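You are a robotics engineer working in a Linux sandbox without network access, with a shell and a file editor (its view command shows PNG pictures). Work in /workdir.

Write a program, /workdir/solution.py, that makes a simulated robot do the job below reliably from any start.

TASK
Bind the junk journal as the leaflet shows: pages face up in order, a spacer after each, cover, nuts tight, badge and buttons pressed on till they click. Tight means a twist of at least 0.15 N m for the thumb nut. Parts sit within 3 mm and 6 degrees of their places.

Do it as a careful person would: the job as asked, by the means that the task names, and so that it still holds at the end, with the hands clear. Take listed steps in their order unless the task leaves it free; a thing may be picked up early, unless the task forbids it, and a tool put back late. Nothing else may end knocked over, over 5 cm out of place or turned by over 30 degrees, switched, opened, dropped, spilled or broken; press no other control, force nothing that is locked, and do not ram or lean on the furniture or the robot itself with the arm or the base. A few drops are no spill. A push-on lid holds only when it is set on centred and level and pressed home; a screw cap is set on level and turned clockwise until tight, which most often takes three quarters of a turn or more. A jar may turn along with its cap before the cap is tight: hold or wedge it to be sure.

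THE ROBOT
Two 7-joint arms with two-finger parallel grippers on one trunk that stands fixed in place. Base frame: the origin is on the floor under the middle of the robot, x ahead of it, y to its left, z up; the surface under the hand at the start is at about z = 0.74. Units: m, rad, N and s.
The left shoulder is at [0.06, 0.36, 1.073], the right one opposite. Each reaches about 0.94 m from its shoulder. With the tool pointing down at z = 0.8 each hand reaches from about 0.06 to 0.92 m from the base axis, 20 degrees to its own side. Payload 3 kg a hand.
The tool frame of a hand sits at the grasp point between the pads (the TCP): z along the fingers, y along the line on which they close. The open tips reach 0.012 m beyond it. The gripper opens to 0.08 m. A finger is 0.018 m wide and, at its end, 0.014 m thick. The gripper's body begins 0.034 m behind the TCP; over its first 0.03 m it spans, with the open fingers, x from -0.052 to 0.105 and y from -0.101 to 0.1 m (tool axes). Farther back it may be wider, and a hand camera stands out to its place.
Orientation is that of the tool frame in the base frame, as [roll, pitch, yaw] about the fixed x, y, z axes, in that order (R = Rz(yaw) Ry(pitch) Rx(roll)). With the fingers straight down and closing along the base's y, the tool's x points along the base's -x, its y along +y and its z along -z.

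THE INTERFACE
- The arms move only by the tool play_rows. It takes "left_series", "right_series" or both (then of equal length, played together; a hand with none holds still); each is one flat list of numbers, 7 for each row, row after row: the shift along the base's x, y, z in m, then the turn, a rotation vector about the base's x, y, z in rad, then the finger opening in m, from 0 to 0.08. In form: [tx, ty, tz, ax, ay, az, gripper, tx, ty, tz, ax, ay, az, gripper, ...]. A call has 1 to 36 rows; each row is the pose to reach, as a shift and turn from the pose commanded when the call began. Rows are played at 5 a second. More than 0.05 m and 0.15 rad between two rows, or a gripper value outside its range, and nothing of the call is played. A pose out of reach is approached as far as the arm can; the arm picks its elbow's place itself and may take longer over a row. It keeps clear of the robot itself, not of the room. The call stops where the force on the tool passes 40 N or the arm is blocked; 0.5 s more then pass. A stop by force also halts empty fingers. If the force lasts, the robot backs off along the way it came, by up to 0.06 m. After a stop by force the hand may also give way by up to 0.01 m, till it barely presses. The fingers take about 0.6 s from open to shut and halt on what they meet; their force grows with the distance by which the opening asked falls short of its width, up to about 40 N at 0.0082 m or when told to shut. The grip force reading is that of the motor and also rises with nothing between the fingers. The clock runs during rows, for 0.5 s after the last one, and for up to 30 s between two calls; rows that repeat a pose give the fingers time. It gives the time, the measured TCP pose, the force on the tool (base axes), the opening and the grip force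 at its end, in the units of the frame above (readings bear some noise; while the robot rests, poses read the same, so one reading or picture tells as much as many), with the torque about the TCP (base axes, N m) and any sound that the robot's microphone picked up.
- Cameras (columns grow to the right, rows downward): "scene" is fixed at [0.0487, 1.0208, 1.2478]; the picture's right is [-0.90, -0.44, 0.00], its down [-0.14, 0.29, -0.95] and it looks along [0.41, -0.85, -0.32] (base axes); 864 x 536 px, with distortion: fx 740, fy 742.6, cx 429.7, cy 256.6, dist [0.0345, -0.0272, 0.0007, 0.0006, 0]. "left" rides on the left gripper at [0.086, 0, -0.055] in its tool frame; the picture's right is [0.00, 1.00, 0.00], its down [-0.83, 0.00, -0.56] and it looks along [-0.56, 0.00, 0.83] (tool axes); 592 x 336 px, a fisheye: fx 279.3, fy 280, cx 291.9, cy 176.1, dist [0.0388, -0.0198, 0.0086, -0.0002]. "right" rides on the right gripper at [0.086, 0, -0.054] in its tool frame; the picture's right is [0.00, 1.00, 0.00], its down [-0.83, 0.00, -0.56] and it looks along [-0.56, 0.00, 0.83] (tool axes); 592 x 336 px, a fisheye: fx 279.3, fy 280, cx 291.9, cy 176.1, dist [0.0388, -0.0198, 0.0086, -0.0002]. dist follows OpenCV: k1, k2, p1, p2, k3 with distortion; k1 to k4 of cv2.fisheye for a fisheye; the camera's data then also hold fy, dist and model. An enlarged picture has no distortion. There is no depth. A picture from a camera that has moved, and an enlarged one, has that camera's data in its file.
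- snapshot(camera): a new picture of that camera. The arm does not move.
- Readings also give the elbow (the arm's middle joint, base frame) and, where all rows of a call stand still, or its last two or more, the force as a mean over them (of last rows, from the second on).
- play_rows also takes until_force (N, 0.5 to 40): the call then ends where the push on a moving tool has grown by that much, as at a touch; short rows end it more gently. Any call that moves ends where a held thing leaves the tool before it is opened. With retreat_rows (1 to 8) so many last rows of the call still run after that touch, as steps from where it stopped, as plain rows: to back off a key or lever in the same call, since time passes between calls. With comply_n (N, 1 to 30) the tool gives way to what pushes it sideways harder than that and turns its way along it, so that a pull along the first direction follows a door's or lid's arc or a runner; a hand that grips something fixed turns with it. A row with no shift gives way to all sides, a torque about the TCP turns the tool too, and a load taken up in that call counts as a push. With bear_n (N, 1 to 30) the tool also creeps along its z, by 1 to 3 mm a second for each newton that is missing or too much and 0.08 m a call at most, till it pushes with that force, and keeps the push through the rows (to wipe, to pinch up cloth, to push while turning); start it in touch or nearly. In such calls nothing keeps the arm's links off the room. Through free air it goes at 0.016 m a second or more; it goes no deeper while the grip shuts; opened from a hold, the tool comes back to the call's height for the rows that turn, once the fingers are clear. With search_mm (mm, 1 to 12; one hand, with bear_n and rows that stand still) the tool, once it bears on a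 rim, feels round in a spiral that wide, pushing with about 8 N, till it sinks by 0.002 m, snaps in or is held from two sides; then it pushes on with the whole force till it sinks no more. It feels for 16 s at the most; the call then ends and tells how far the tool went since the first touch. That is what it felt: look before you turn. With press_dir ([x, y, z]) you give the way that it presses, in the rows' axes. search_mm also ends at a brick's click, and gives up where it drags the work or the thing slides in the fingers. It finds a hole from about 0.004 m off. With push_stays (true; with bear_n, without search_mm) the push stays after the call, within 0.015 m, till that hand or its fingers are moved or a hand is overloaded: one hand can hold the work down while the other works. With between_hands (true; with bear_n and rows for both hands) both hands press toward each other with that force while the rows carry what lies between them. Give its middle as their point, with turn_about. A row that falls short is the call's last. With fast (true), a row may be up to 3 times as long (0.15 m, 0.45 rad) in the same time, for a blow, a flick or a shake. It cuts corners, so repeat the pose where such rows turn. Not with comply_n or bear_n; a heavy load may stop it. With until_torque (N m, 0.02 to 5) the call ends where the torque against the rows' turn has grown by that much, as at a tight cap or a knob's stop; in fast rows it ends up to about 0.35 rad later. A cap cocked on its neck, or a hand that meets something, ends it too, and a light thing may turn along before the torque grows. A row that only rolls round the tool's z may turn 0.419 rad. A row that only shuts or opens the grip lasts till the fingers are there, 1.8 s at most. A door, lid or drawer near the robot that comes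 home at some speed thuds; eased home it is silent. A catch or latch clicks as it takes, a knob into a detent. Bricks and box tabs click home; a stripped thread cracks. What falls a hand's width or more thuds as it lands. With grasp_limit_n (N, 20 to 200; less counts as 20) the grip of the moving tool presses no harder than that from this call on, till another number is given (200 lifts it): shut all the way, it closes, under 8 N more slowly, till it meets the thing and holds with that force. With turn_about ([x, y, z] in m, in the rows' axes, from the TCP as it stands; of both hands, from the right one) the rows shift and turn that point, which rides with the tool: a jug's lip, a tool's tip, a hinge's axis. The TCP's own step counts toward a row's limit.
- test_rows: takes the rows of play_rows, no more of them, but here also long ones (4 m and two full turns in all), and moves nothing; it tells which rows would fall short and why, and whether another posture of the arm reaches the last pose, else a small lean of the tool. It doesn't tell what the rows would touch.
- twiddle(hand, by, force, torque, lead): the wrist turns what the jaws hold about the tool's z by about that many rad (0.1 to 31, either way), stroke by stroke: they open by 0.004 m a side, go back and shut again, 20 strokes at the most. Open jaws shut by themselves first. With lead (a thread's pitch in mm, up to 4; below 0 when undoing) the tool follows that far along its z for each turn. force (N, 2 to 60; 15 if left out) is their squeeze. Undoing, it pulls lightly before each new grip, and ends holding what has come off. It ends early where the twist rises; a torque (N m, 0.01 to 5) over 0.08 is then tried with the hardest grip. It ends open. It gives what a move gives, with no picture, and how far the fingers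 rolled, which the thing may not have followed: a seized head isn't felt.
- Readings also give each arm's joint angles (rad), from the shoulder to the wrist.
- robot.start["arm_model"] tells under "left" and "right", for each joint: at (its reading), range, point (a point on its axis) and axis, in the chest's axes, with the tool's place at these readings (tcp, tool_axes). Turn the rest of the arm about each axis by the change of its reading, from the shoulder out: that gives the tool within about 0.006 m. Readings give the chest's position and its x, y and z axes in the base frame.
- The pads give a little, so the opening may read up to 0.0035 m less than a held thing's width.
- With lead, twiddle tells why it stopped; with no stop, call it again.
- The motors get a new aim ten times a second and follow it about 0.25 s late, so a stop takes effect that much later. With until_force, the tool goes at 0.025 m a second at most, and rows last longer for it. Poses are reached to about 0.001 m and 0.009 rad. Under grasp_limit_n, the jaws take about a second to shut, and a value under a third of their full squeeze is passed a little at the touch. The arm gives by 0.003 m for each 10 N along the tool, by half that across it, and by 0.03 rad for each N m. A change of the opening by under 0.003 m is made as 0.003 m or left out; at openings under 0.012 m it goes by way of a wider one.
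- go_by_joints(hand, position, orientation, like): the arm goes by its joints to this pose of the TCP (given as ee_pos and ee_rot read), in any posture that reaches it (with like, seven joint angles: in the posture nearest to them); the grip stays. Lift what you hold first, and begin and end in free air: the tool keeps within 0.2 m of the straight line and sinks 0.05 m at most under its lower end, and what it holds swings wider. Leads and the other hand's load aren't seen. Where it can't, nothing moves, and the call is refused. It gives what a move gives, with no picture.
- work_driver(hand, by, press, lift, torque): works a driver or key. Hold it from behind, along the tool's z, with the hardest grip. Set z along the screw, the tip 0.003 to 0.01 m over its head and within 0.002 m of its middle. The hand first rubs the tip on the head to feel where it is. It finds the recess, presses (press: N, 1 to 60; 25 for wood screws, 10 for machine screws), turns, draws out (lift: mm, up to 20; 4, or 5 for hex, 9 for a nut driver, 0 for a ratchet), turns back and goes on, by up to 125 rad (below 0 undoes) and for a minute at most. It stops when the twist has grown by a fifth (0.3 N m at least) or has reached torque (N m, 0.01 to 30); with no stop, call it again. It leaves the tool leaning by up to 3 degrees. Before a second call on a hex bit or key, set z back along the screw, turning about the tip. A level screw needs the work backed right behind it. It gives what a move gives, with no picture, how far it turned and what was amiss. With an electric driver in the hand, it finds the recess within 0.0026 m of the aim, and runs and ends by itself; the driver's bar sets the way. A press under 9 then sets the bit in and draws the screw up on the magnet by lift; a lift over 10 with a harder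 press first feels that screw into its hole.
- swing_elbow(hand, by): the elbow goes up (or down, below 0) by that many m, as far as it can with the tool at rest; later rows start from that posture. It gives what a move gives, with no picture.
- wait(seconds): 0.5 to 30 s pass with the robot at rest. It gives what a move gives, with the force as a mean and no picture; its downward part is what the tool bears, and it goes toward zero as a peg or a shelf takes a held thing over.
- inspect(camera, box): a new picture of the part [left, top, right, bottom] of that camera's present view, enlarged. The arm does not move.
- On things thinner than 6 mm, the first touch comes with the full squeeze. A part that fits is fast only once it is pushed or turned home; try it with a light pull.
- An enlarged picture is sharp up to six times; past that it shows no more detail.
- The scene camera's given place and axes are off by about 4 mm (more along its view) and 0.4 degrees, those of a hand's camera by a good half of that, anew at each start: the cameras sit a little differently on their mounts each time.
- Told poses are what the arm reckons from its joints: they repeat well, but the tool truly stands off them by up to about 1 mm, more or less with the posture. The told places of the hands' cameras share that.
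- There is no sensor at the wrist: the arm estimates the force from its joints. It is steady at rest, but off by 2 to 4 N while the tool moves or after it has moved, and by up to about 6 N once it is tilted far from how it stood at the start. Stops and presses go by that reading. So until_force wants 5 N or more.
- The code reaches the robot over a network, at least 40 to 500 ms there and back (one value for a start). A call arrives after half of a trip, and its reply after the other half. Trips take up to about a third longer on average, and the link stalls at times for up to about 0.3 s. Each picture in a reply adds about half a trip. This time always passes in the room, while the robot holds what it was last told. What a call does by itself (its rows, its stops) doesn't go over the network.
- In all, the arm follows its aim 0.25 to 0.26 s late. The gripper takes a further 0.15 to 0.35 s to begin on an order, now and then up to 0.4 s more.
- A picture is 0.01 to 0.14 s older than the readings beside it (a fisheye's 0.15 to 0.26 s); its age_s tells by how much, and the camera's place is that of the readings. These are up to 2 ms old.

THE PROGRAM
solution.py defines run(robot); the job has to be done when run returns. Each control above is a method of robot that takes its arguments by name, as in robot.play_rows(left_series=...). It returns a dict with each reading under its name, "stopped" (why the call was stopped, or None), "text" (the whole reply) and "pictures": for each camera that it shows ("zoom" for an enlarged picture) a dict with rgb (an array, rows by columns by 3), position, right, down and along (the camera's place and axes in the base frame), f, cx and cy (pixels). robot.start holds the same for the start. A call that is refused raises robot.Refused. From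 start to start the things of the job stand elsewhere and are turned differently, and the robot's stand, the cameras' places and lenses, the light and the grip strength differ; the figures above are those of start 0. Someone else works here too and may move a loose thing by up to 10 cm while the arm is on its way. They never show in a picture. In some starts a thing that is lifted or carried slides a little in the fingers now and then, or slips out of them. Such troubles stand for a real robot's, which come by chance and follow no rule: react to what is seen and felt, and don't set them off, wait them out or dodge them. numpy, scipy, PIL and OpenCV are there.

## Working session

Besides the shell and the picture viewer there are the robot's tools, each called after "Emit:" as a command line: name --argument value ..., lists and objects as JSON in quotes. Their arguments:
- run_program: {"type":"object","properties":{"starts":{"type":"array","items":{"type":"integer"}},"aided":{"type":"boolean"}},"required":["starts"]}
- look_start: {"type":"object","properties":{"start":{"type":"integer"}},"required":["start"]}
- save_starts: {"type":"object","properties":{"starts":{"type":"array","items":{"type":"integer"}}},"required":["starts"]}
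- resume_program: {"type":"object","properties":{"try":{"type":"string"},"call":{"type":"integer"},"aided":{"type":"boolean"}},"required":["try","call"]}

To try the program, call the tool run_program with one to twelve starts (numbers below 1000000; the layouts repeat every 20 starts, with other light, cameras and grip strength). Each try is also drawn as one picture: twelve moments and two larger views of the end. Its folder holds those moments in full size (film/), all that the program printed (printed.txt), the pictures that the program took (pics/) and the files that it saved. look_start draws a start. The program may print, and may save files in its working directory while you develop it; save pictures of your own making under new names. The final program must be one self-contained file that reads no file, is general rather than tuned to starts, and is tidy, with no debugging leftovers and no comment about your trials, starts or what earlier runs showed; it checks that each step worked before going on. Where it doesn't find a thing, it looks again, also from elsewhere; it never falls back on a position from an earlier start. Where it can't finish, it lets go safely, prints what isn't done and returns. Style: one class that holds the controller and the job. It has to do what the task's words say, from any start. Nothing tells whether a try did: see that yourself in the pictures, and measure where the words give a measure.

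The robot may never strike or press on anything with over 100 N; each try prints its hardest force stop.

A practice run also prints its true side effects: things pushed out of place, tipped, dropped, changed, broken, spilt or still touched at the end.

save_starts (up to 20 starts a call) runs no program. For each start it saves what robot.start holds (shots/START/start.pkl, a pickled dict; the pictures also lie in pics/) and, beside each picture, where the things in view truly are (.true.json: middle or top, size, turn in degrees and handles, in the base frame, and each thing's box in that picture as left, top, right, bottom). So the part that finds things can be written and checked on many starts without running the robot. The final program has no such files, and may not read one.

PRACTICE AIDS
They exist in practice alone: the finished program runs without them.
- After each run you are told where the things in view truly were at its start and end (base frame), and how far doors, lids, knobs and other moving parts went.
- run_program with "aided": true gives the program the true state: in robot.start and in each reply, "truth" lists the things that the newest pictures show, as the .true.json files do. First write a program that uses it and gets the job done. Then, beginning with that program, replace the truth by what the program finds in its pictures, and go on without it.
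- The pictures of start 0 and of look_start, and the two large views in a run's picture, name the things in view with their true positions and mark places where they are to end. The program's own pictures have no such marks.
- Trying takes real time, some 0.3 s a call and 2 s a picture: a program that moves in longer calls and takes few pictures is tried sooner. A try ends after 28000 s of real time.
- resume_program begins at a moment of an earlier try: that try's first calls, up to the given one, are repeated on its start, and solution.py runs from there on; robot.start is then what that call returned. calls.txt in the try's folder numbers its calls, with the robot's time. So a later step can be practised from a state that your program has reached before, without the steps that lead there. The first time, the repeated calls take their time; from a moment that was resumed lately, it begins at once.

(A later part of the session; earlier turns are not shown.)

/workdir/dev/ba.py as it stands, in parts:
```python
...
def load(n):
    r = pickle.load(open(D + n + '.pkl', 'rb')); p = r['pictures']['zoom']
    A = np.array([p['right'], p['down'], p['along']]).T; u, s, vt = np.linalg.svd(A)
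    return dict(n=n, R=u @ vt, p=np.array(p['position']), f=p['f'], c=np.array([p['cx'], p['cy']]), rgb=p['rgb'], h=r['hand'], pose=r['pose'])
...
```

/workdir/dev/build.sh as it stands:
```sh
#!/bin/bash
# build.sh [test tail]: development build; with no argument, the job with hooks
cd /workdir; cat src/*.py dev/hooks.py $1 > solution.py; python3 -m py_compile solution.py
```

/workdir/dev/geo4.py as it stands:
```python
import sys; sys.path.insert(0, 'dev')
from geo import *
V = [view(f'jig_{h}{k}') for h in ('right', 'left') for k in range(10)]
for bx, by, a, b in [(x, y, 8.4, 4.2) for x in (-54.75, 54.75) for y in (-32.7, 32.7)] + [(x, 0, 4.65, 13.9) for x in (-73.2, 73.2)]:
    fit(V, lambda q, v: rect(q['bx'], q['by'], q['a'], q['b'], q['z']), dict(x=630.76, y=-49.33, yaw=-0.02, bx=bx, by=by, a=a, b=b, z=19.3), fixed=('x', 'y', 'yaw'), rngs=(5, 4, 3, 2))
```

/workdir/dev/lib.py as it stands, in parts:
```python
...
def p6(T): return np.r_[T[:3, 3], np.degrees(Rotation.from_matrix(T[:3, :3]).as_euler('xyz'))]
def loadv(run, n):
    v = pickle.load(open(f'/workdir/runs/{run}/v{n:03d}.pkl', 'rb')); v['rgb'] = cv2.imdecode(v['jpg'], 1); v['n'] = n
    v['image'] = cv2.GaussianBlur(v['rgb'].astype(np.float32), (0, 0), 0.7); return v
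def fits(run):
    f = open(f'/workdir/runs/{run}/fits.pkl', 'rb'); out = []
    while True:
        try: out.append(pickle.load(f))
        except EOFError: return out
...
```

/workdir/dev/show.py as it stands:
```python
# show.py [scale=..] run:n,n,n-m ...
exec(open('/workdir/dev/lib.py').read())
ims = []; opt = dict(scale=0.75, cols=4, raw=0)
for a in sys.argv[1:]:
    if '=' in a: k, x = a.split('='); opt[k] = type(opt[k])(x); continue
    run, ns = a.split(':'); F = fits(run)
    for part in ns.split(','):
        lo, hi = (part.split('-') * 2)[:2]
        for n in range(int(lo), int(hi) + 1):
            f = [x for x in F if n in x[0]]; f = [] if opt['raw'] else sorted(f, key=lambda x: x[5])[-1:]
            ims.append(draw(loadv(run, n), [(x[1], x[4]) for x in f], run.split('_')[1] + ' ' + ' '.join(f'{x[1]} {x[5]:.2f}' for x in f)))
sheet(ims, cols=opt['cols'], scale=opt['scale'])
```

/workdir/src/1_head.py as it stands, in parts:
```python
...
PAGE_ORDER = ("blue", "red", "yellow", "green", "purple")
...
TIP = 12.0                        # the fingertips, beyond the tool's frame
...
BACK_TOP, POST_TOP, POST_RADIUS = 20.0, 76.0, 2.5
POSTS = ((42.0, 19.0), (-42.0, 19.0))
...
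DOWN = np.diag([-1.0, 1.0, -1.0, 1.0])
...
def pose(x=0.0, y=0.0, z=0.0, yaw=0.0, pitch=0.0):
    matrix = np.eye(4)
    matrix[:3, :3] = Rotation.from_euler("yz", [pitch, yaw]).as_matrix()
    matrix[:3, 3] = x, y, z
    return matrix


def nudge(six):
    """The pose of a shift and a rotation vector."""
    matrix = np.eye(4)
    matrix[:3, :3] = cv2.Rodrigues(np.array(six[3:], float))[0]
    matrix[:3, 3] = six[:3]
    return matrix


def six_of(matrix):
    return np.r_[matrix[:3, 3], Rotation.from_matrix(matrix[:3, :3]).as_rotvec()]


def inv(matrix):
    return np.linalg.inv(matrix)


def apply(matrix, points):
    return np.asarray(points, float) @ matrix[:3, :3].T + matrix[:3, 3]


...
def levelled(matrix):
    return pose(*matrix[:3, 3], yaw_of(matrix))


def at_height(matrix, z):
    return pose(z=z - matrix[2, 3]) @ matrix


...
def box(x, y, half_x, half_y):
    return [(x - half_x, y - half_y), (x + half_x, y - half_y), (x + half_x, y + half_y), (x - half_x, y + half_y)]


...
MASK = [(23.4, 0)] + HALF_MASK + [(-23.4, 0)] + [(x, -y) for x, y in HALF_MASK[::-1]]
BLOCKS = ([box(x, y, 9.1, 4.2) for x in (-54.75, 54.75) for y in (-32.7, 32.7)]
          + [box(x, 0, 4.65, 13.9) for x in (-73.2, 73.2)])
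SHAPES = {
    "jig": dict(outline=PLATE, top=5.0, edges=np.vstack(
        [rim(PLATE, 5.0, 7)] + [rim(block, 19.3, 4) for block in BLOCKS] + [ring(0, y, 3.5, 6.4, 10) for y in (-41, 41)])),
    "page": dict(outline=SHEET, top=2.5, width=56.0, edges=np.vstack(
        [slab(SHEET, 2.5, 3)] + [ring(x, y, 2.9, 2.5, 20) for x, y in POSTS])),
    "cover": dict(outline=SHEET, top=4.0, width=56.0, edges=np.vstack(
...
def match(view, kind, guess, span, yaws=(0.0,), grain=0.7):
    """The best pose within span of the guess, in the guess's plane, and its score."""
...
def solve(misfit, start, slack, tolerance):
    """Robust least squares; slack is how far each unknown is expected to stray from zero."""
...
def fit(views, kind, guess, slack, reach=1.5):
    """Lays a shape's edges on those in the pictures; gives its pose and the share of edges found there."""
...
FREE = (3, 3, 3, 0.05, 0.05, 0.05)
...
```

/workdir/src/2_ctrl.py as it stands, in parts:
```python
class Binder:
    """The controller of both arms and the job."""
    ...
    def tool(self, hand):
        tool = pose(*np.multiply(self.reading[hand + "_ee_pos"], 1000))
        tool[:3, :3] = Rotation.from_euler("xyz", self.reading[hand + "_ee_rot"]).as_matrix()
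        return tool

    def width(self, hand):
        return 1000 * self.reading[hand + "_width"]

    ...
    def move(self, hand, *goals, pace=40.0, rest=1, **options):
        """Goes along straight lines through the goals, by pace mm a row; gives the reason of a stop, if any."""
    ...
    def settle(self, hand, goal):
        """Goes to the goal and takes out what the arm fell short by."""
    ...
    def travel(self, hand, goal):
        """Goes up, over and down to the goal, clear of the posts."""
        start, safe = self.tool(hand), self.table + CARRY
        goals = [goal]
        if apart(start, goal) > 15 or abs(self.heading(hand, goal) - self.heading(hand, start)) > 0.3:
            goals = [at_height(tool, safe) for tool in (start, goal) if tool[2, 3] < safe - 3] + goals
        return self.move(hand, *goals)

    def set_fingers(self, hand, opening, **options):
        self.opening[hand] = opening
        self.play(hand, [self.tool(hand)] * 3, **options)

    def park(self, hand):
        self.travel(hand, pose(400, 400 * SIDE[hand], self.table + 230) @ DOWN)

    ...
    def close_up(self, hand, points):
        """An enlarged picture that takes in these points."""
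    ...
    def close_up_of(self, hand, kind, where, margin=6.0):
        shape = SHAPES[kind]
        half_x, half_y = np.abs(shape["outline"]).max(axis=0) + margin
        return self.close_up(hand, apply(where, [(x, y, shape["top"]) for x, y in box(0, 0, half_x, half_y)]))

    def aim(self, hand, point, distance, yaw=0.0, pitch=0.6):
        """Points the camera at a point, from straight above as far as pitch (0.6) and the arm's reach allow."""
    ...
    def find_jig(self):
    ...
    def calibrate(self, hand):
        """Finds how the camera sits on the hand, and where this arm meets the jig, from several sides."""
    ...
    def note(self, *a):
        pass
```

```bash
cd /workdir; sed -i 's/for bx, by, a, b in .*/for bx, by, a, b in [(50, y, 8, 4.2) for y in (-32.7, 32.7)]:/' dev/geo4.py; python3 dev/geo4.py
python3 - <<'EOF'
s=open('/workdir/src/1_head.py').read()
s=s.replace("box(x, y, 9.1, 4.2) for x in (-54.75, 54.75)","box(x, y, 7.95, 4.2) for x in (-56, 50)")
open('/workdir/src/1_head.py','w').write(s)
EOF
cat > dev/t1.py <<'EOF'
exec(open('/workdir/dev/lib.py').read())
for run in ('006_start5', '006_start18', '006_start3'):
  F = fits(run)
  for grp in (F[1:6], F[6:11]):
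    sightings = []
    for ns, kind, guess, slack, w, s in grp:
        v = loadv(run, ns[0]); w2, s2 = fit([v], kind, guess, slack); sightings.append((v['camera'], inv(v['camera']) @ w2))
        print(ns, p6(w2), round(s, 2), round(s2, 2))
    jig0 = at_height(levelled(w2), 740)
    def misfit(values):
        jig = jig0 @ nudge(values[6:])
        errors = np.hstack([six_of(inv(jig) @ camera @ nudge(values[:6]) @ seen) * [1, 1, 1, 300, 300, 300] for camera, seen in sightings])
        return errors, np.ones_like(errors)
    slack = [2.5] * 3 + [0.005] * 3 + [8, 8, 3, 5e-4, 5e-4, 0.03]
    values = solve(misfit, solve(misfit, np.zeros(12), slack, 3.0), slack, 0.4)
    print('X', values[:6] * ([1] * 3 + [1000] * 3), p6(jig0 @ nudge(values[6:])), misfit(values)[0].reshape(-1, 6).std(0))
EOF
python3 dev/t1.py
```

```text
{'bx': 49.93, 'by': -32.73, 'a': 7.96, 'b': 4.22, 'z': 19.33} med 0.05
{'bx': 49.9, 'by': 32.74, 'a': 7.95, 'b': 4.19, 'z': 19.39} med 0.07
[2] [478.17   0.91 738.12   0.49  -0.07   0.06] 0.85 0.93
[3] [481.73   0.4  737.79   0.37  -0.23  -0.06] 0.83 0.89
[4] [479.7    0.6  738.08  -0.07  -0.16   0.02] 0.88 0.96
[5] [481.01   0.12 737.49   0.11  -0.35  -0.  ] 0.79 0.89
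[6] [481.33  -0.22 737.92   0.11  -0.37   0.05] 0.88 0.96
X [ 1.55  1.45 -1.07  3.2  -1.17 -0.84] [480.81   1.3  739.18   0.01  -0.     0.03] [0.9  0.37 0.22 0.82 0.64 0.27]
[11] [479.49  -0.62 737.83  -0.    -0.12   0.05] 0.89 0.97
[12] [481.29  -0.11 737.9    0.07  -0.04  -0.03] 0.85 0.91
[13] [479.76   0.04 737.92  -0.    -0.16   0.15] 0.9 0.94
[14] [481.47  -0.39 738.5    0.08  -0.13   0.01] 0.81 0.89
[15] [480.71  -0.35 738.     0.05  -0.15   0.06] 0.87 0.95
X [ 1.01  1.34 -2.11  1.85 -0.07 -1.72] [480.47   0.54 740.25  -0.    -0.01   0.13] [0.11 0.11 0.24 0.16 0.09 0.32]
[2] [724.67 -46.96 742.27   0.31   0.2    0.16] 0.91 0.96
[3] [725.53 -51.32 743.35   0.17   0.18  -0.03] 0.89 0.95
[4] [727.65 -45.01 742.83   0.32   0.1    0.27] 0.91 0.96
[5] [723.77 -48.48 741.41   0.23   0.03   0.27] 0.8 0.88
[6] [724.07 -47.99 741.96   0.22   0.18   0.14] 0.87 0.96
X [ 0.14  2.09  3.63 -2.65 -3.41 -1.66] [728.4  -48.55 740.48   0.01   0.     0.18] [0.48 0.49 0.48 0.28 0.55 0.55]
[11] [730.09 -51.05 743.72  -0.22   0.05   0.28] 0.82 0.89
[12] [731.6  -50.26 743.23   0.03  -0.08   0.2 ] 0.88 0.96
[13] [729.08 -51.07 742.84  -0.25   0.11   0.37] 0.8 0.85
[14] [729.55 -51.49 742.73  -0.14  -0.04   0.15] 0.8 0.88
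[15] [730.11 -51.1  742.57  -0.19  -0.02   0.3 ] 0.85 0.95
X [ 0.9  -1.11  1.81  0.71  2.23  1.69] [729.99 -49.81 740.66  -0.     0.01   0.25] [0.14 0.16 0.41 0.39 0.19 0.38]
[2] [ 529.79 -147.93  739.43    0.09   -0.01   -0.04] 0.91 0.97
[3] [ 527.9  -148.85  739.89    0.15    0.03   -0.08] 0.88 0.94
[4] [ 532.37 -148.88  739.69    0.03   -0.09    0.02] 0.9 0.97
[5] [ 530.03 -147.53  739.57    0.14   -0.14    0.01] 0.8 0.9
[6] [ 530.11 -148.    739.56    0.11   -0.1     0.  ] 0.86 0.93
X [-2.41  0.43 -0.27  1.29 -1.45 -1.27] [ 530.03 -150.6   739.91    0.01    0.      0.02] [0.12 0.13 0.17 0.05 0.24 0.16]
[11] [ 532.93 -152.77  740.72   -0.13   -0.21    0.12] 0.88 0.96
[12] [ 533.   -150.17  740.83    0.19   -0.13    0.01] 0.88 0.93
[13] [ 530.09 -154.1   741.07   -0.26   -0.05    0.13] 0.91 0.95
[14] [ 532.38 -152.34  741.36   -0.07   -0.24    0.04] 0.82 0.9
[15] [ 532.04 -152.7   740.96   -0.11   -0.21    0.08] 0.87 0.95
X [ 1.26 -1.48 -0.16  4.07  1.87 -0.2 ] [ 530.21 -151.01  740.07   -0.      0.01    0.13] [0.17 0.2  0.29 0.19 0.18 0.21]
```

```bash
cd /workdir; cat > dev/t_phys.py <<'EOF'
def truth_pose(t):
    return pose(t['centre'][0] * 1000, t['centre'][1] * 1000, t['foot_top_z'][0] * 1000, np.radians(t['yaw'] + 90))
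def take(b, hand, kind, guess, tip, x=0.0, yaw=None):
    if yaw is not None: guess = pose(*guess[:3, 3], yaw)
    b.travel(hand, guess @ pose(x=x, z=tip + TIP + 45) @ DOWN)
    b.set_fingers(hand, SHAPES[kind]['width'] + 8)
    v = b.close_up_of(hand, kind, guess)
    g, s = match(v, kind, guess, 4, np.radians(np.arange(-2, 2.1, 0.5)) if yaw is None else (0,), 0.4)
    where, s = fit([v], kind, g, FREE if yaw is None else (3, 3, 1, 1e-3, 1e-3, 1e-4))
    where = at_height(levelled(where), guess[2, 3] - 740 + b.table)
    grip = where @ pose(x=x, z=tip + TIP) @ DOWN
    b.settle(hand, pose(z=15) @ grip)
    b.move(hand, grip, pace=5, until_force=8)
    b.set_fingers(hand, 0)
    b.note('grip', b.width(hand), b.reading[hand + '_finger_force'], p6(inv(b.tool(hand) @ DOWN) @ where))
    held = inv(b.tool(hand)) @ where
    b.move(hand, pose(z=15) @ grip, pace=6)
    return held
def inhand(b, hand, kind, held):
    v = b.close_up_of(hand, kind, b.tool(hand) @ held)
    w, s = fit([v], kind, v['tool'] @ held, FREE if kind not in ('nut', 'button') else (2, 2, 1, .03, .03, 1e-4))
    b.note('held', p6(DOWN @ inv(v['tool']) @ w), s)
    return inv(v['tool']) @ w
def thread(b, hand, kind, held, z):
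    jig = b.jig_for[hand]
    goal = jig @ pose(y=19 if kind == 'spacer' else 0, z=POST_TOP + 5)
    b.travel(hand, goal @ inv(held))
    held = inhand(b, hand, kind, held)
    b.settle(hand, goal @ inv(held))
    b.note('hover', p6(inv(goal) @ b.tool(hand) @ held), b.reading[hand + '_ft_force'])
    b.move(hand, pose(z=z - POST_TOP - 5) @ b.tool(hand), pace=5, until_force=8)
    b.note('down', p6(inv(jig) @ b.tool(hand) @ held))
    inhand(b, hand, kind, held)
    b.set_fingers(hand, SHAPES[kind]['width'] + 7)
    b.move(hand, at_height(b.tool(hand), b.table + 92), pace=15)
    b.set_fingers(hand, 80)
    w = jig @ pose(y=19 if kind == 'spacer' else 0, z=z if kind != 'spacer' else z - 4)
    v = b.close_up_of(hand, kind, w); w, s = fit([v], kind, w, FREE); b.note('placed', p6(inv(jig) @ w), s)
def run(robot):
    b = Binder(robot)
    T = robot.start['truth']
    def get(n, k=0): return truth_pose([t for t in T if t['name'] == n][k])
    b.find_jig()
    b.calibrate('right')
    for rest in (1, 3):
        b.move('right', pose(y=-200, z=50) @ b.tool('right')); b.move('right', b.jig @ pose(z=92) @ DOWN, rest=rest)
        for k in range(3): fit([b.close_up_of('right', 'jig', b.jig)], 'jig', b.jig, FREE)
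    b.park('right')
    b.calibrate('left')
    cur = 'left'
    z = 20
    for i, colour in enumerate(PAGE_ORDER + ('cover',)):
        hand = 'left' if colour in ('blue', 'yellow', 'green') else 'right'
        if hand != cur: b.park(cur); cur = hand
        kind = 'cover' if colour == 'cover' else 'page'
        b.note('=====', colour)
        held = take(b, hand, kind, get('front cover' if kind == 'cover' else colour + ' page'), -1.0)
        thread(b, hand, kind, held, z + 1.0)
        if kind == 'cover': break
        z += 2.5
        if cur != 'left': b.park(cur); cur = 'left'
        b.note('===== spacer')
        held = take(b, 'left', 'spacer', get('spacer strip', i), 1.5)
        thread(b, 'left', 'spacer', held, z + 4.5)
        z += 6
    b.park(cur)
    for hand, y in (('left', 225), ('right', -225)):
        p = apply(b.jig, [40, y, 0])
        for yaw, pitch in ((0, 0.6), (0, 0), (1.0, 0)):
            b.aim(hand, p, 260, yaw, pitch); b.close_up(hand, p + np.array([[-100, -130, 0], [100, 130, 0]]))
        b.park(hand)
EOF
dev/build.sh dev/t_phys.py
```

```text
(no output)
```

Emit:
run_program --starts '[0]' --aided true

```text
start 0: the program ran to its end; ended at 441 s after 297 calls; force stops 0; side effects: none; picture: runs/007_start0/film.png
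truly, at the start (base frame, m): blue page middle [0.67, 0.175, 0.758], turned -90.0 degrees; spacer strip middle [0.505, 0.275, 0.757], turned -90.0 degrees; red page middle [0.67, -0.185, 0.758], turned -90.0 degrees; spacer strip middle [0.505, 0.225, 0.757], turned -90.0 degrees; yellow page middle [0.656, 0.09, 0.758], turned -94.0 degrees; spacer strip middle [0.505, 0.175, 0.757], turned -90.0 degrees; green page middle [0.655, 0.271, 0.758], turned -92.0 degrees; spacer strip middle [0.505, 0.125, 0.757], turned -90.0 degrees; purple page middle [0.68, -0.357, 0.758], turned -86.0 degrees; spacer strip middle [0.505, 0.075, 0.757], turned -90.0 degrees; front cover middle [0.676, -0.269, 0.758], turned -83.0 degrees; thumb nut middle [0.57, 0.024, 0.746], turned -37.0 degrees; thumb nut middle [0.51, -0.116, 0.746], turned -78.0 degrees; mask badge middle [0.535, -0.463, 0.744], turned -122.0 degrees; bone button middle [0.553, -0.294, 0.744], turned -8.0 degrees; bone button middle [0.434, -0.231, 0.744], turned -112.0 degrees
truly, at the end (base frame, m): blue page middle [0.63, -0.05, 0.764], turned -90.0 degrees; spacer strip middle [0.63, -0.031, 0.765], turned -90.0 degrees; red page middle [0.63, -0.05, 0.772], turned -90.0 degrees; spacer strip middle [0.63, -0.031, 0.774], turned -90.0 degrees; yellow page middle [0.63, -0.05, 0.781], turned -90.0 degrees; spacer strip middle [0.63, -0.031, 0.782], turned -91.0 degrees; green page middle [0.631, -0.05, 0.789], turned -90.0 degrees; spacer strip middle [0.63, -0.03, 0.79], turned -90.0 degrees; purple page middle [0.63, -0.049, 0.797], turned -90.0 degrees; spacer strip middle [0.63, -0.031, 0.799], turned -90.0 degrees; front cover middle [0.63, -0.05, 0.806], turned -90.0 degrees; thumb nut middle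 [0.57, 0.024, 0.746], turned -37.0 degrees; thumb nut middle [0.51, -0.116, 0.746], turned -78.0 degrees; mask badge middle [0.535, -0.463, 0.744], turned -122.0 degrees; bone button middle [0.553, -0.294, 0.744], turned -8.0 degrees; bone button middle [0.434, -0.231, 0.744], turned -112.0 degrees
```

```bash
cd /workdir; grep -E "fit \[(7|8|9|10|11|12)\]" runs/007_start0/log.txt | cut -c1-100; sed -n '/=====/,$p' runs/007_start0/log.txt | cut -c1-200 | head -52; grep -E "=====|held|placed|grip" runs/007_start0/log.txt | tail -40 | cut -c1-150; ls runs/007_start0/v*.pkl | tail -1
```

```text
    fit [7] jig [630.69 -49.64 739.56   0.02   0.01  -0.03] moved [-0.31  0.05 -0.05  0.02  0.01  0.
    fit [8] jig [631.03 -50.06 739.53   0.01  -0.01  -0.03] moved [ 0.03 -0.37 -0.07  0.01 -0.01  0.
    fit [9] jig [631.05 -50.04 739.53   0.01  -0.    -0.04] moved [ 0.06 -0.36 -0.08  0.01 -0.    0.
    fit [10] jig [630.91 -49.9  739.65  -0.01  -0.    -0.03] moved [-0.09 -0.21  0.05 -0.01 -0.    0
    fit [11] jig [630.86 -50.01 739.51  -0.02   0.02  -0.04] moved [-0.13 -0.32 -0.09 -0.02  0.02  0
    fit [12] jig [630.87 -49.94 739.51  -0.01  -0.    -0.04] moved [-0.13 -0.25 -0.09 -0.01 -0.   -0
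[54] ===== blue
    fit [18] page [670.43 176.19 752.49   0.01   0.09   0.02] moved [ 0.83 -0.01 -1.51  0.01  0.09  0.02] 1.0
[66]   play left {'until_force': 8} [669.7  175.6  764.1    0.09  -0.23   0.09] F [0.3, -1.2, 0.7] w 64.0 None {}
[68] grip 54.6 40.2 [  0.69   0.57 -11.22  -0.09   0.23  -0.08]
    fit [19] page [630.74 -48.97 819.27   0.39   0.04  -0.38] moved [ 0.51  0.39 -0.37  0.49  0.09 -0.03] 0.96
[73] held [  1.2    0.96 -11.59   0.4    0.32  -0.11] 0.96
[77] hover [ 0.24 -0.06  0.33  0.02 -0.2  -0.43] [-0.4, -2.0, 0.3]
[81]   play left {'until_force': 8} [629.6  -49.9  772.3   -0.38  -0.52  -0.32] F [-0.8, -0.9, 0.8] w 54.6 None {}
[81] down [ 0.34  0.04 21.93  0.02 -0.2  -0.43]
    fit [20] page [630.73 -49.15 761.12  -0.06  -0.13  -0.39] moved [-0.03 -0.    0.05 -0.04  0.03  0.01] 0.87
[81] held [  1.16   0.96 -11.54   0.36   0.34  -0.1 ] 0.87
    fit [21] page [630.8  -48.73 758.45  -0.05   0.15   0.04] moved [ 0.23  0.34 -1.33 -0.05  0.15  0.04] 0.86
[86] placed [ 0.23  0.34 19.67 -0.05  0.15  0.04] 0.86
[86] ===== spacer
    fit [22] spacer [505.4  276.12 752.72   0.12   0.26   0.01] moved [ 0.8  -0.08 -1.28  0.12  0.26  0.01] 1.0
[99]   play left {'until_force': 8} [505.1  275.2  766.7   -0.02  -0.29   0.09] F [-0.6, -0.6, 0.9] w 22.5 None {}
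[100] grip 12.6 39.6 [  0.23   0.93 -13.92   0.02   0.29  -0.08]
    fit [23] spacer [631.4  -30.46 819.26   0.91  -1.59  -0.26] moved [ 0.26  0.02 -0.75  0.71 -1.55 -0.02] 0.76
[105] held [  0.48   0.94 -14.67   0.73  -1.26  -0.1 ] 0.76
[110] hover [ 0.15  0.25  0.33 -0.28 -0.23 -0.28] [-1.0, -1.3, -0.2]
[113]   play left {'until_force': 8} [630.3  -30.7  780.5   -1.01   1.03  -0.32] F [-0.6, 0.0, 0.6] w 12.6 None {}
[113] down [-0.04 19.05 27.03 -0.28 -0.23 -0.4 ]
    fit [24] spacer [630.28 -29.86 765.84   0.08   0.16  -0.23] moved [-0.17  0.11 -0.1   0.38  0.39  0.1 ] 0.66
[113] held [  0.31   1.05 -14.77   1.11  -0.87   0.01] 0.66
    fit [25] spacer [630.1  -30.01 761.23  -0.17   0.25  -0.03] moved [-0.47  0.06 -0.55 -0.17  0.25 -0.03] 0.94
[119] placed [-0.47 19.06 22.45 -0.17  0.25 -0.03] 0.94
[123] ===== red
    fit [26] page [ 670.97 -185.11  753.36    0.06    0.04   -0.04] moved [ 0.57 -0.11 -0.64  0.06  0.04 -0.04] 0.97
[135]   play right {'until_force': 8} [ 670.7  -184.4   764.3     0.02    0.11    0.32] F [-2.9, -1.2, 1.1] w 64.0 None {}
[137] grip 54.6 39.9 [  0.39  -0.61 -11.32  -0.02  -0.11  -0.36]
    fit [27] page [630.71 -48.09 821.3    0.55   0.22   0.12] moved [ 0.    0.86  1.12  0.82 -0.01  0.07] 0.97
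[141] held [  0.39   0.25 -10.19   0.79  -0.12  -0.29] 0.97
[146] hover [-0.12  0.51  0.4   0.07 -0.01  0.13] [0.2, 0.1, -0.4]
[149]   play right {'until_force': 8} [630.8  -49.4  779.1   -0.72   0.11   0.38] F [-2.4, -2.5, 0.5] w 54.6 None {}
[149] down [ 0.18  0.41 29.3   0.07 -0.01  0.13]
    fit [28] page [631.01 -49.07 768.89   0.06   0.01   0.12] moved [-0.05  0.    0.06 -0.07  0.01  0.02] 0.87
[149] held [  0.34   0.25 -10.13   0.72  -0.11  -0.28] 0.87
    fit [29] page [631.04 -49.14 768.05   0.32   0.05   0.16] moved [ 0.04  0.55 -1.05  0.32  0.05  0.19] 0.82
[154] placed [ 0.04  0.55 28.45  0.32  0.05  0.19] 0.82
[158] ===== spacer
    fit [30] spacer [505.41 226.06 752.95   0.16   0.28   0.03] moved [ 0.81 -0.14 -1.05  0.16  0.28  0.03] 0.99
[169]   play left {'until_force': 8} [504.8  225.9  766.6    0.09  -0.29   0.03] F [-0.4, -0.5, 0.6] w 21.8 None {}
[171] grip 12.6 39.7 [  0.54   0.24 -13.82  -0.09   0.29  -0.01]
    fit [31] spacer [630.61 -29.25 819.83   0.33   0.41   0.07] moved [0.21 0.73 0.06 0.04 0.17 0.06] 0.96
[176] held [  0.75   0.96 -13.76  -0.05   0.45   0.05] 0.96
[180] hover [-0.15  0.11 -0.14 -0.14  0.17  0.09] [0.4, -0.9, 0.4]
[183]   play left {'until_force': 8} [629.6  -31.5  788.8   -0.09  -0.29   0.03] F [0.0, -0.7, 2.0] w 12.6 None {}
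[183] down [-0.15 18.51 36.26 -0.14  0.17  0.09]
    fit [32] spacer [630.25 -30.37 775.16  -0.27   0.27   0.07] moved [-0.12 -0.01  0.1  -0.08  0.07  0.  ] 0.88
[183] held [  0.62   0.96 -13.66  -0.13   0.53   0.05] 0.88
    fit [33] spacer [630.1  -29.64 769.8   -0.1    0.34  -0.47] moved [-0.47  0.43 -0.48 -0.1   0.34 -0.47] 0.94
[189] placed [-0.47 19.43 31.02 -0.1   0.34 -0.47] 0.94
[158] ===== spacer
[171] grip 12.6 39.7 [  0.54   0.24 -13.82  -0.09   0.29  -0.01]
[176] held [  0.75   0.96 -13.76  -0.05   0.45   0.05] 0.96
[183] held [  0.62   0.96 -13.66  -0.13   0.53   0.05] 0.88
[189] placed [-0.47 19.43 31.02 -0.1   0.34 -0.47] 0.94
[189] ===== yellow
[202] grip 54.6 40.4 [  0.67   0.5  -11.11   0.32  -0.17   0.07]
[206] held [  0.5    0.95 -11.35   0.94  -0.01  -0.02] 0.98
[214] held [  0.46   0.97 -11.31   0.86   0.01  -0.02] 0.94
[219] placed [ 0.29  0.39 36.49  0.2   0.12  0.29] 0.87
[219] ===== spacer
[233] grip 12.8 39.8 [ -0.05  -0.32 -13.42   0.09   0.11  -0.09]
[237] held [ -0.11   0.97 -13.31   0.1    0.29   0.04] 0.98
[244] held [ -0.12   0.96 -13.33   0.     0.28   0.04] 0.9
[250] placed [-0.09 19.14 39.16 -0.21  0.31 -0.4 ] 0.93
[250] ===== green
[264] grip 54.6 40.0 [  0.34  -0.7  -11.02  -0.02  -0.52   0.06]
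[269] held [  0.49   0.96 -11.11   1.12  -0.36  -0.05] 0.97
[276] held [  0.45   0.96 -11.05   1.09  -0.33  -0.04] 0.88
[281] placed [ 0.89  0.49 44.56  0.28  0.07  0.29] 0.93
[281] ===== spacer
[295] grip 12.6 40.0 [  0.07  -0.02 -13.72   0.02   0.    -0.2 ]
[299] held [  0.13   0.97 -13.62   0.06   0.14  -0.11] 0.98
[306] held [  0.04   0.96 -13.57  -0.     0.19  -0.04] 0.95
[312] placed [-0.45 19.52 47.52  0.12  0.33 -0.2 ] 0.91
[316] ===== purple
[330] grip 54.6 40.0 [  0.31   0.27 -11.12  -0.03   0.23   0.07]
[334] held [  0.22   0.21 -10.24  -0.     0.17   0.03] 0.98
[341] held [  0.2    0.22 -10.23   0.01   0.18   0.02] 0.89
[346] placed [-0.3   0.56 53.1   0.4   0.02 -0.12] 0.92
[350] ===== spacer
[364] grip 12.8 40.1 [  0.21  -0.46 -13.42   0.32   0.23  -0.07]
[368] held [  0.06   1.09 -13.19   3.3    0.41  -0.03] 1.0
[374] held [ -0.1    1.22 -12.93   4.58   0.46  -0.01] 0.89
[380] placed [ 0.21 19.24 56.21  1.04 -0.66  0.1 ] 0.88
[384] ===== cover
[398] grip 55.0 40.0 [  0.29  -0.24 -10.72  -0.09  -0.17  -0.22]
[402] held [  0.14   0.23 -10.01   0.34  -0.22  -0.14] 0.94
[409] held [  0.15   0.25 -10.     0.31  -0.22  -0.13] 0.88
[414] placed [-0.25 -0.76 61.83  0.88  0.77 -0.03] 0.82
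runs/007_start0/v067.pkl
```

```bash
cd /workdir; python3 dev/show.py 007_start0:19,23,57,61,62,63,65,67; tail -22 runs/007_start0/calls.txt | tr '\n' ';'; grep calib runs/007_start0/log.txt
```

```text
276 407.2 s play_rows;277 408.9 s play_rows;278 409.0 s inspect;279 411.0 s play_rows;280 412.3 s play_rows;281 414.2 s play_rows;282 414.4 s inspect;283 417.9 s play_rows;284 421.1 s play_rows;285 421.3 s inspect;286 423.6 s play_rows;287 423.8 s inspect;288 426.5 s play_rows;289 426.7 s inspect;290 429.8 s play_rows;291 432.6 s play_rows;292 432.8 s inspect;293 434.9 s play_rows;294 435.1 s inspect;295 437.8 s play_rows;296 438.0 s inspect;297 440.7 s play_rows;[21] calibrated right [-1.2   0.21 -0.19  3.05 -0.13 -1.74 -1.02 -0.92 -0.25  0.06  0.06  1.9 ] [630.99 -49.69 739.6    0.     0.    -0.  ] 0.54
[54] calibrated left [ 1.58 -0.14 -1.2   0.5  -2.39 -3.67 -0.47  0.81 -0.92  0.09  0.07  0.83] [630.57 -49.07 738.78   0.     0.    -0.  ] 0.5
```

View /workdir/dev/v.png

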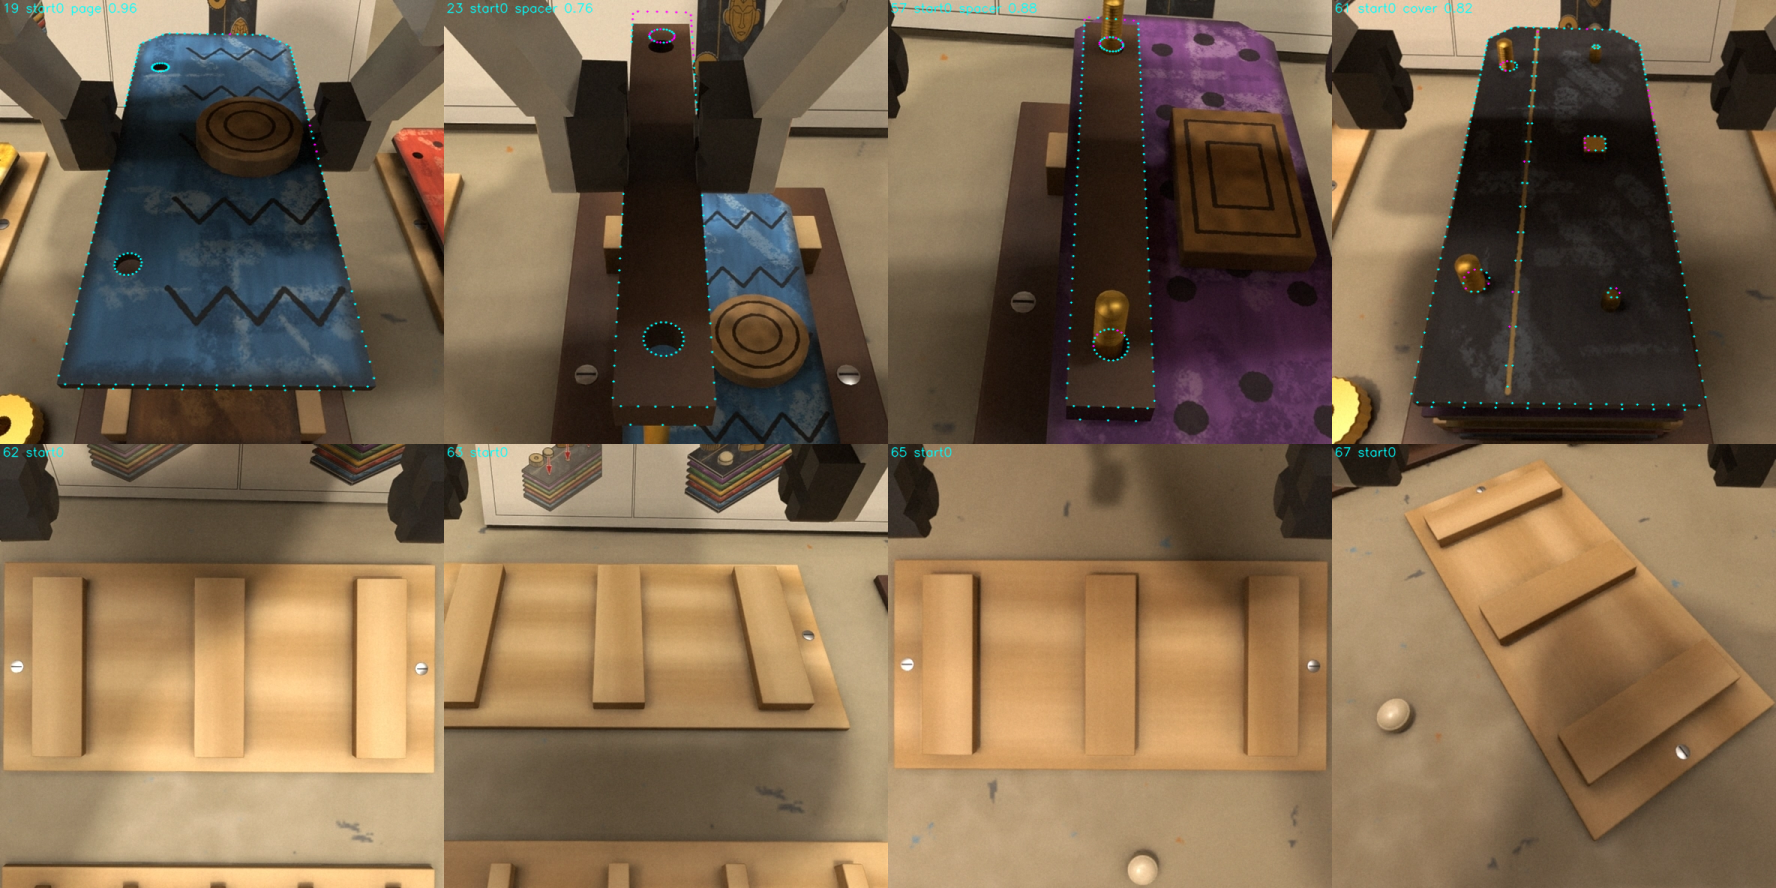

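```bash
cd /workdir; cat > dev/t_res.py <<'EOF'
def restore0(robot):
    class F: start = _pk.load(open('/workdir/shots/0/start.pkl', 'rb'))
    b = Binder(F); b.robot = robot; b.reading = robot.start
    b.mount_error['right'] = nudge([-1.2, 0.0, -0.19, 3.05e-3, -0.13e-3, -1.74e-3]); b.jig = b.jig_for['right'] = pose(630.99, -49.9, 739.6); b.table = 739.6
    return b
def short(r): return ' | '.join(l for l in r['text'].split('\n') if not l.startswith(('left', 'chest', 'right_joint', 'right_elbow', 'right joints')))
EOF
sed -n '1,/^def thread/p' dev/t_phys.py | head -n -1 > dev/t_common.py
cat dev/t_res.py dev/t_common.py - > dev/t_nut.py <<'EOF'
def run(robot):
    b = restore0(robot); hand = 'right'; jig = b.jig
    for k, (guess, yaw) in enumerate(((pose(510, -116, 740), 0.0), (pose(570, 24, 740), 1.57))):
        b.set_fingers(hand, 50)
        held = take(b, hand, 'nut', guess, 5.0, yaw=yaw)
        goal = jig @ pose(*POSTS[k], POST_TOP + 4)
        held = inv(pose(yaw=0) @ DOWN) @ pose(*apply(DOWN, held[:3, 3]))
        b.travel(hand, goal @ inv(held)); b.move(hand, goal @ inv(held), rest=2)
        held = inhand(b, hand, 'nut', held)
        held = inv(DOWN) @ pose(*apply(DOWN, held[:3, 3]))
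        b.settle(hand, goal @ inv(held))
        b.move(hand, pose(z=-14) @ b.tool(hand), pace=2, until_force=6)
        b.note('down', p6(inv(jig) @ b.tool(hand) @ held)); inhand(b, hand, 'nut', held)
        for i in range(4):
            b.reading = robot.twiddle(hand=hand, by=6.3 if i == 0 else 25, force=15, torque=0.22, lead=1.0 if k == 0 else 0.8)
            b.note(short(b.reading)); b.opening[hand] = b.width(hand)
            w = jig @ pose(*POSTS[k], (inv(jig) @ b.tool(hand) @ held)[2, 3]); v = b.close_up_of(hand, 'nut', w)
            w, s = fit([v], 'nut', w, (.5, .5, 3, .01, .01, 1e-4), 2.5); b.note('nut at', p6(inv(jig) @ w))
            b.note([t for t in b.reading['truth'] if 'nut' in t['name']])
            if b.reading['stopped'] or 'tight' in b.reading['text']: break
        b.set_fingers(hand, 32); b.move(hand, at_height(b.tool(hand), b.table + 120))
EOF
dev/build.sh dev/t_nut.py
```

```text
(no output)
```

Emit:
resume_program --try "007_start0" --call 283 --aided true

```text
start 0: the program ran to its end; ended at 812 s after 56 calls; force stops 0; side effects: none; picture: runs/008_start0/film.png
truly, at the start (base frame, m): blue page middle [0.67, 0.175, 0.758], turned -90.0 degrees; spacer strip middle [0.505, 0.275, 0.757], turned -90.0 degrees; red page middle [0.67, -0.185, 0.758], turned -90.0 degrees; spacer strip middle [0.505, 0.225, 0.757], turned -90.0 degrees; yellow page middle [0.656, 0.09, 0.758], turned -94.0 degrees; spacer strip middle [0.505, 0.175, 0.757], turned -90.0 degrees; green page middle [0.655, 0.271, 0.758], turned -92.0 degrees; spacer strip middle [0.505, 0.125, 0.757], turned -90.0 degrees; purple page middle [0.68, -0.357, 0.758], turned -86.0 degrees; spacer strip middle [0.505, 0.075, 0.757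], turned -90.0 degrees; front cover middle [0.676, -0.269, 0.758], turned -83.0 degrees; thumb nut middle [0.57, 0.024, 0.746], turned -37.0 degrees; thumb nut middle [0.51, -0.116, 0.746], turned -78.0 degrees; mask badge middle [0.535, -0.463, 0.744], turned -122.0 degrees; bone button middle [0.553, -0.294, 0.744], turned -8.0 degrees; bone button middle [0.434, -0.231, 0.744], turned -112.0 degrees
truly, at the end (base frame, m): blue page middle [0.631, -0.051, 0.764], turned -90.0 degrees; spacer strip middle [0.63, -0.032, 0.765], turned -90.0 degrees; red page middle [0.631, -0.051, 0.773], turned -90.0 degrees; spacer strip middle [0.63, -0.031, 0.774], turned -90.0 degrees; yellow page middle [0.631, -0.051, 0.781], turned -90.0 degrees; spacer strip middle [0.631, -0.031, 0.782], turned -90.0 degrees; green page middle [0.631, -0.05, 0.789], turned -90.0 degrees; spacer strip middle [0.631, -0.031, 0.791], turned -90.0 degrees; purple page middle [0.631, -0.05, 0.798], turned -90.0 degrees; spacer strip middle [0.631, -0.031, 0.799], turned -90.0 degrees; front cover middle [0.631, -0.05, 0.807], turned -90.0 degrees; thumb nut middle [0.588, -0.031, 0.812], turned -164.0 degrees; thumb nut middle [0.672, -0.031, 0.812], turned -116.0 degrees; mask badge middle [0.535, -0.463, 0.744], turned -122.0 degrees; bone button middle [0.553, -0.294, 0.744], turned -8.0 degrees; bone button middle [0.434, -0.231, 0.744], turned -112.0 degrees
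```

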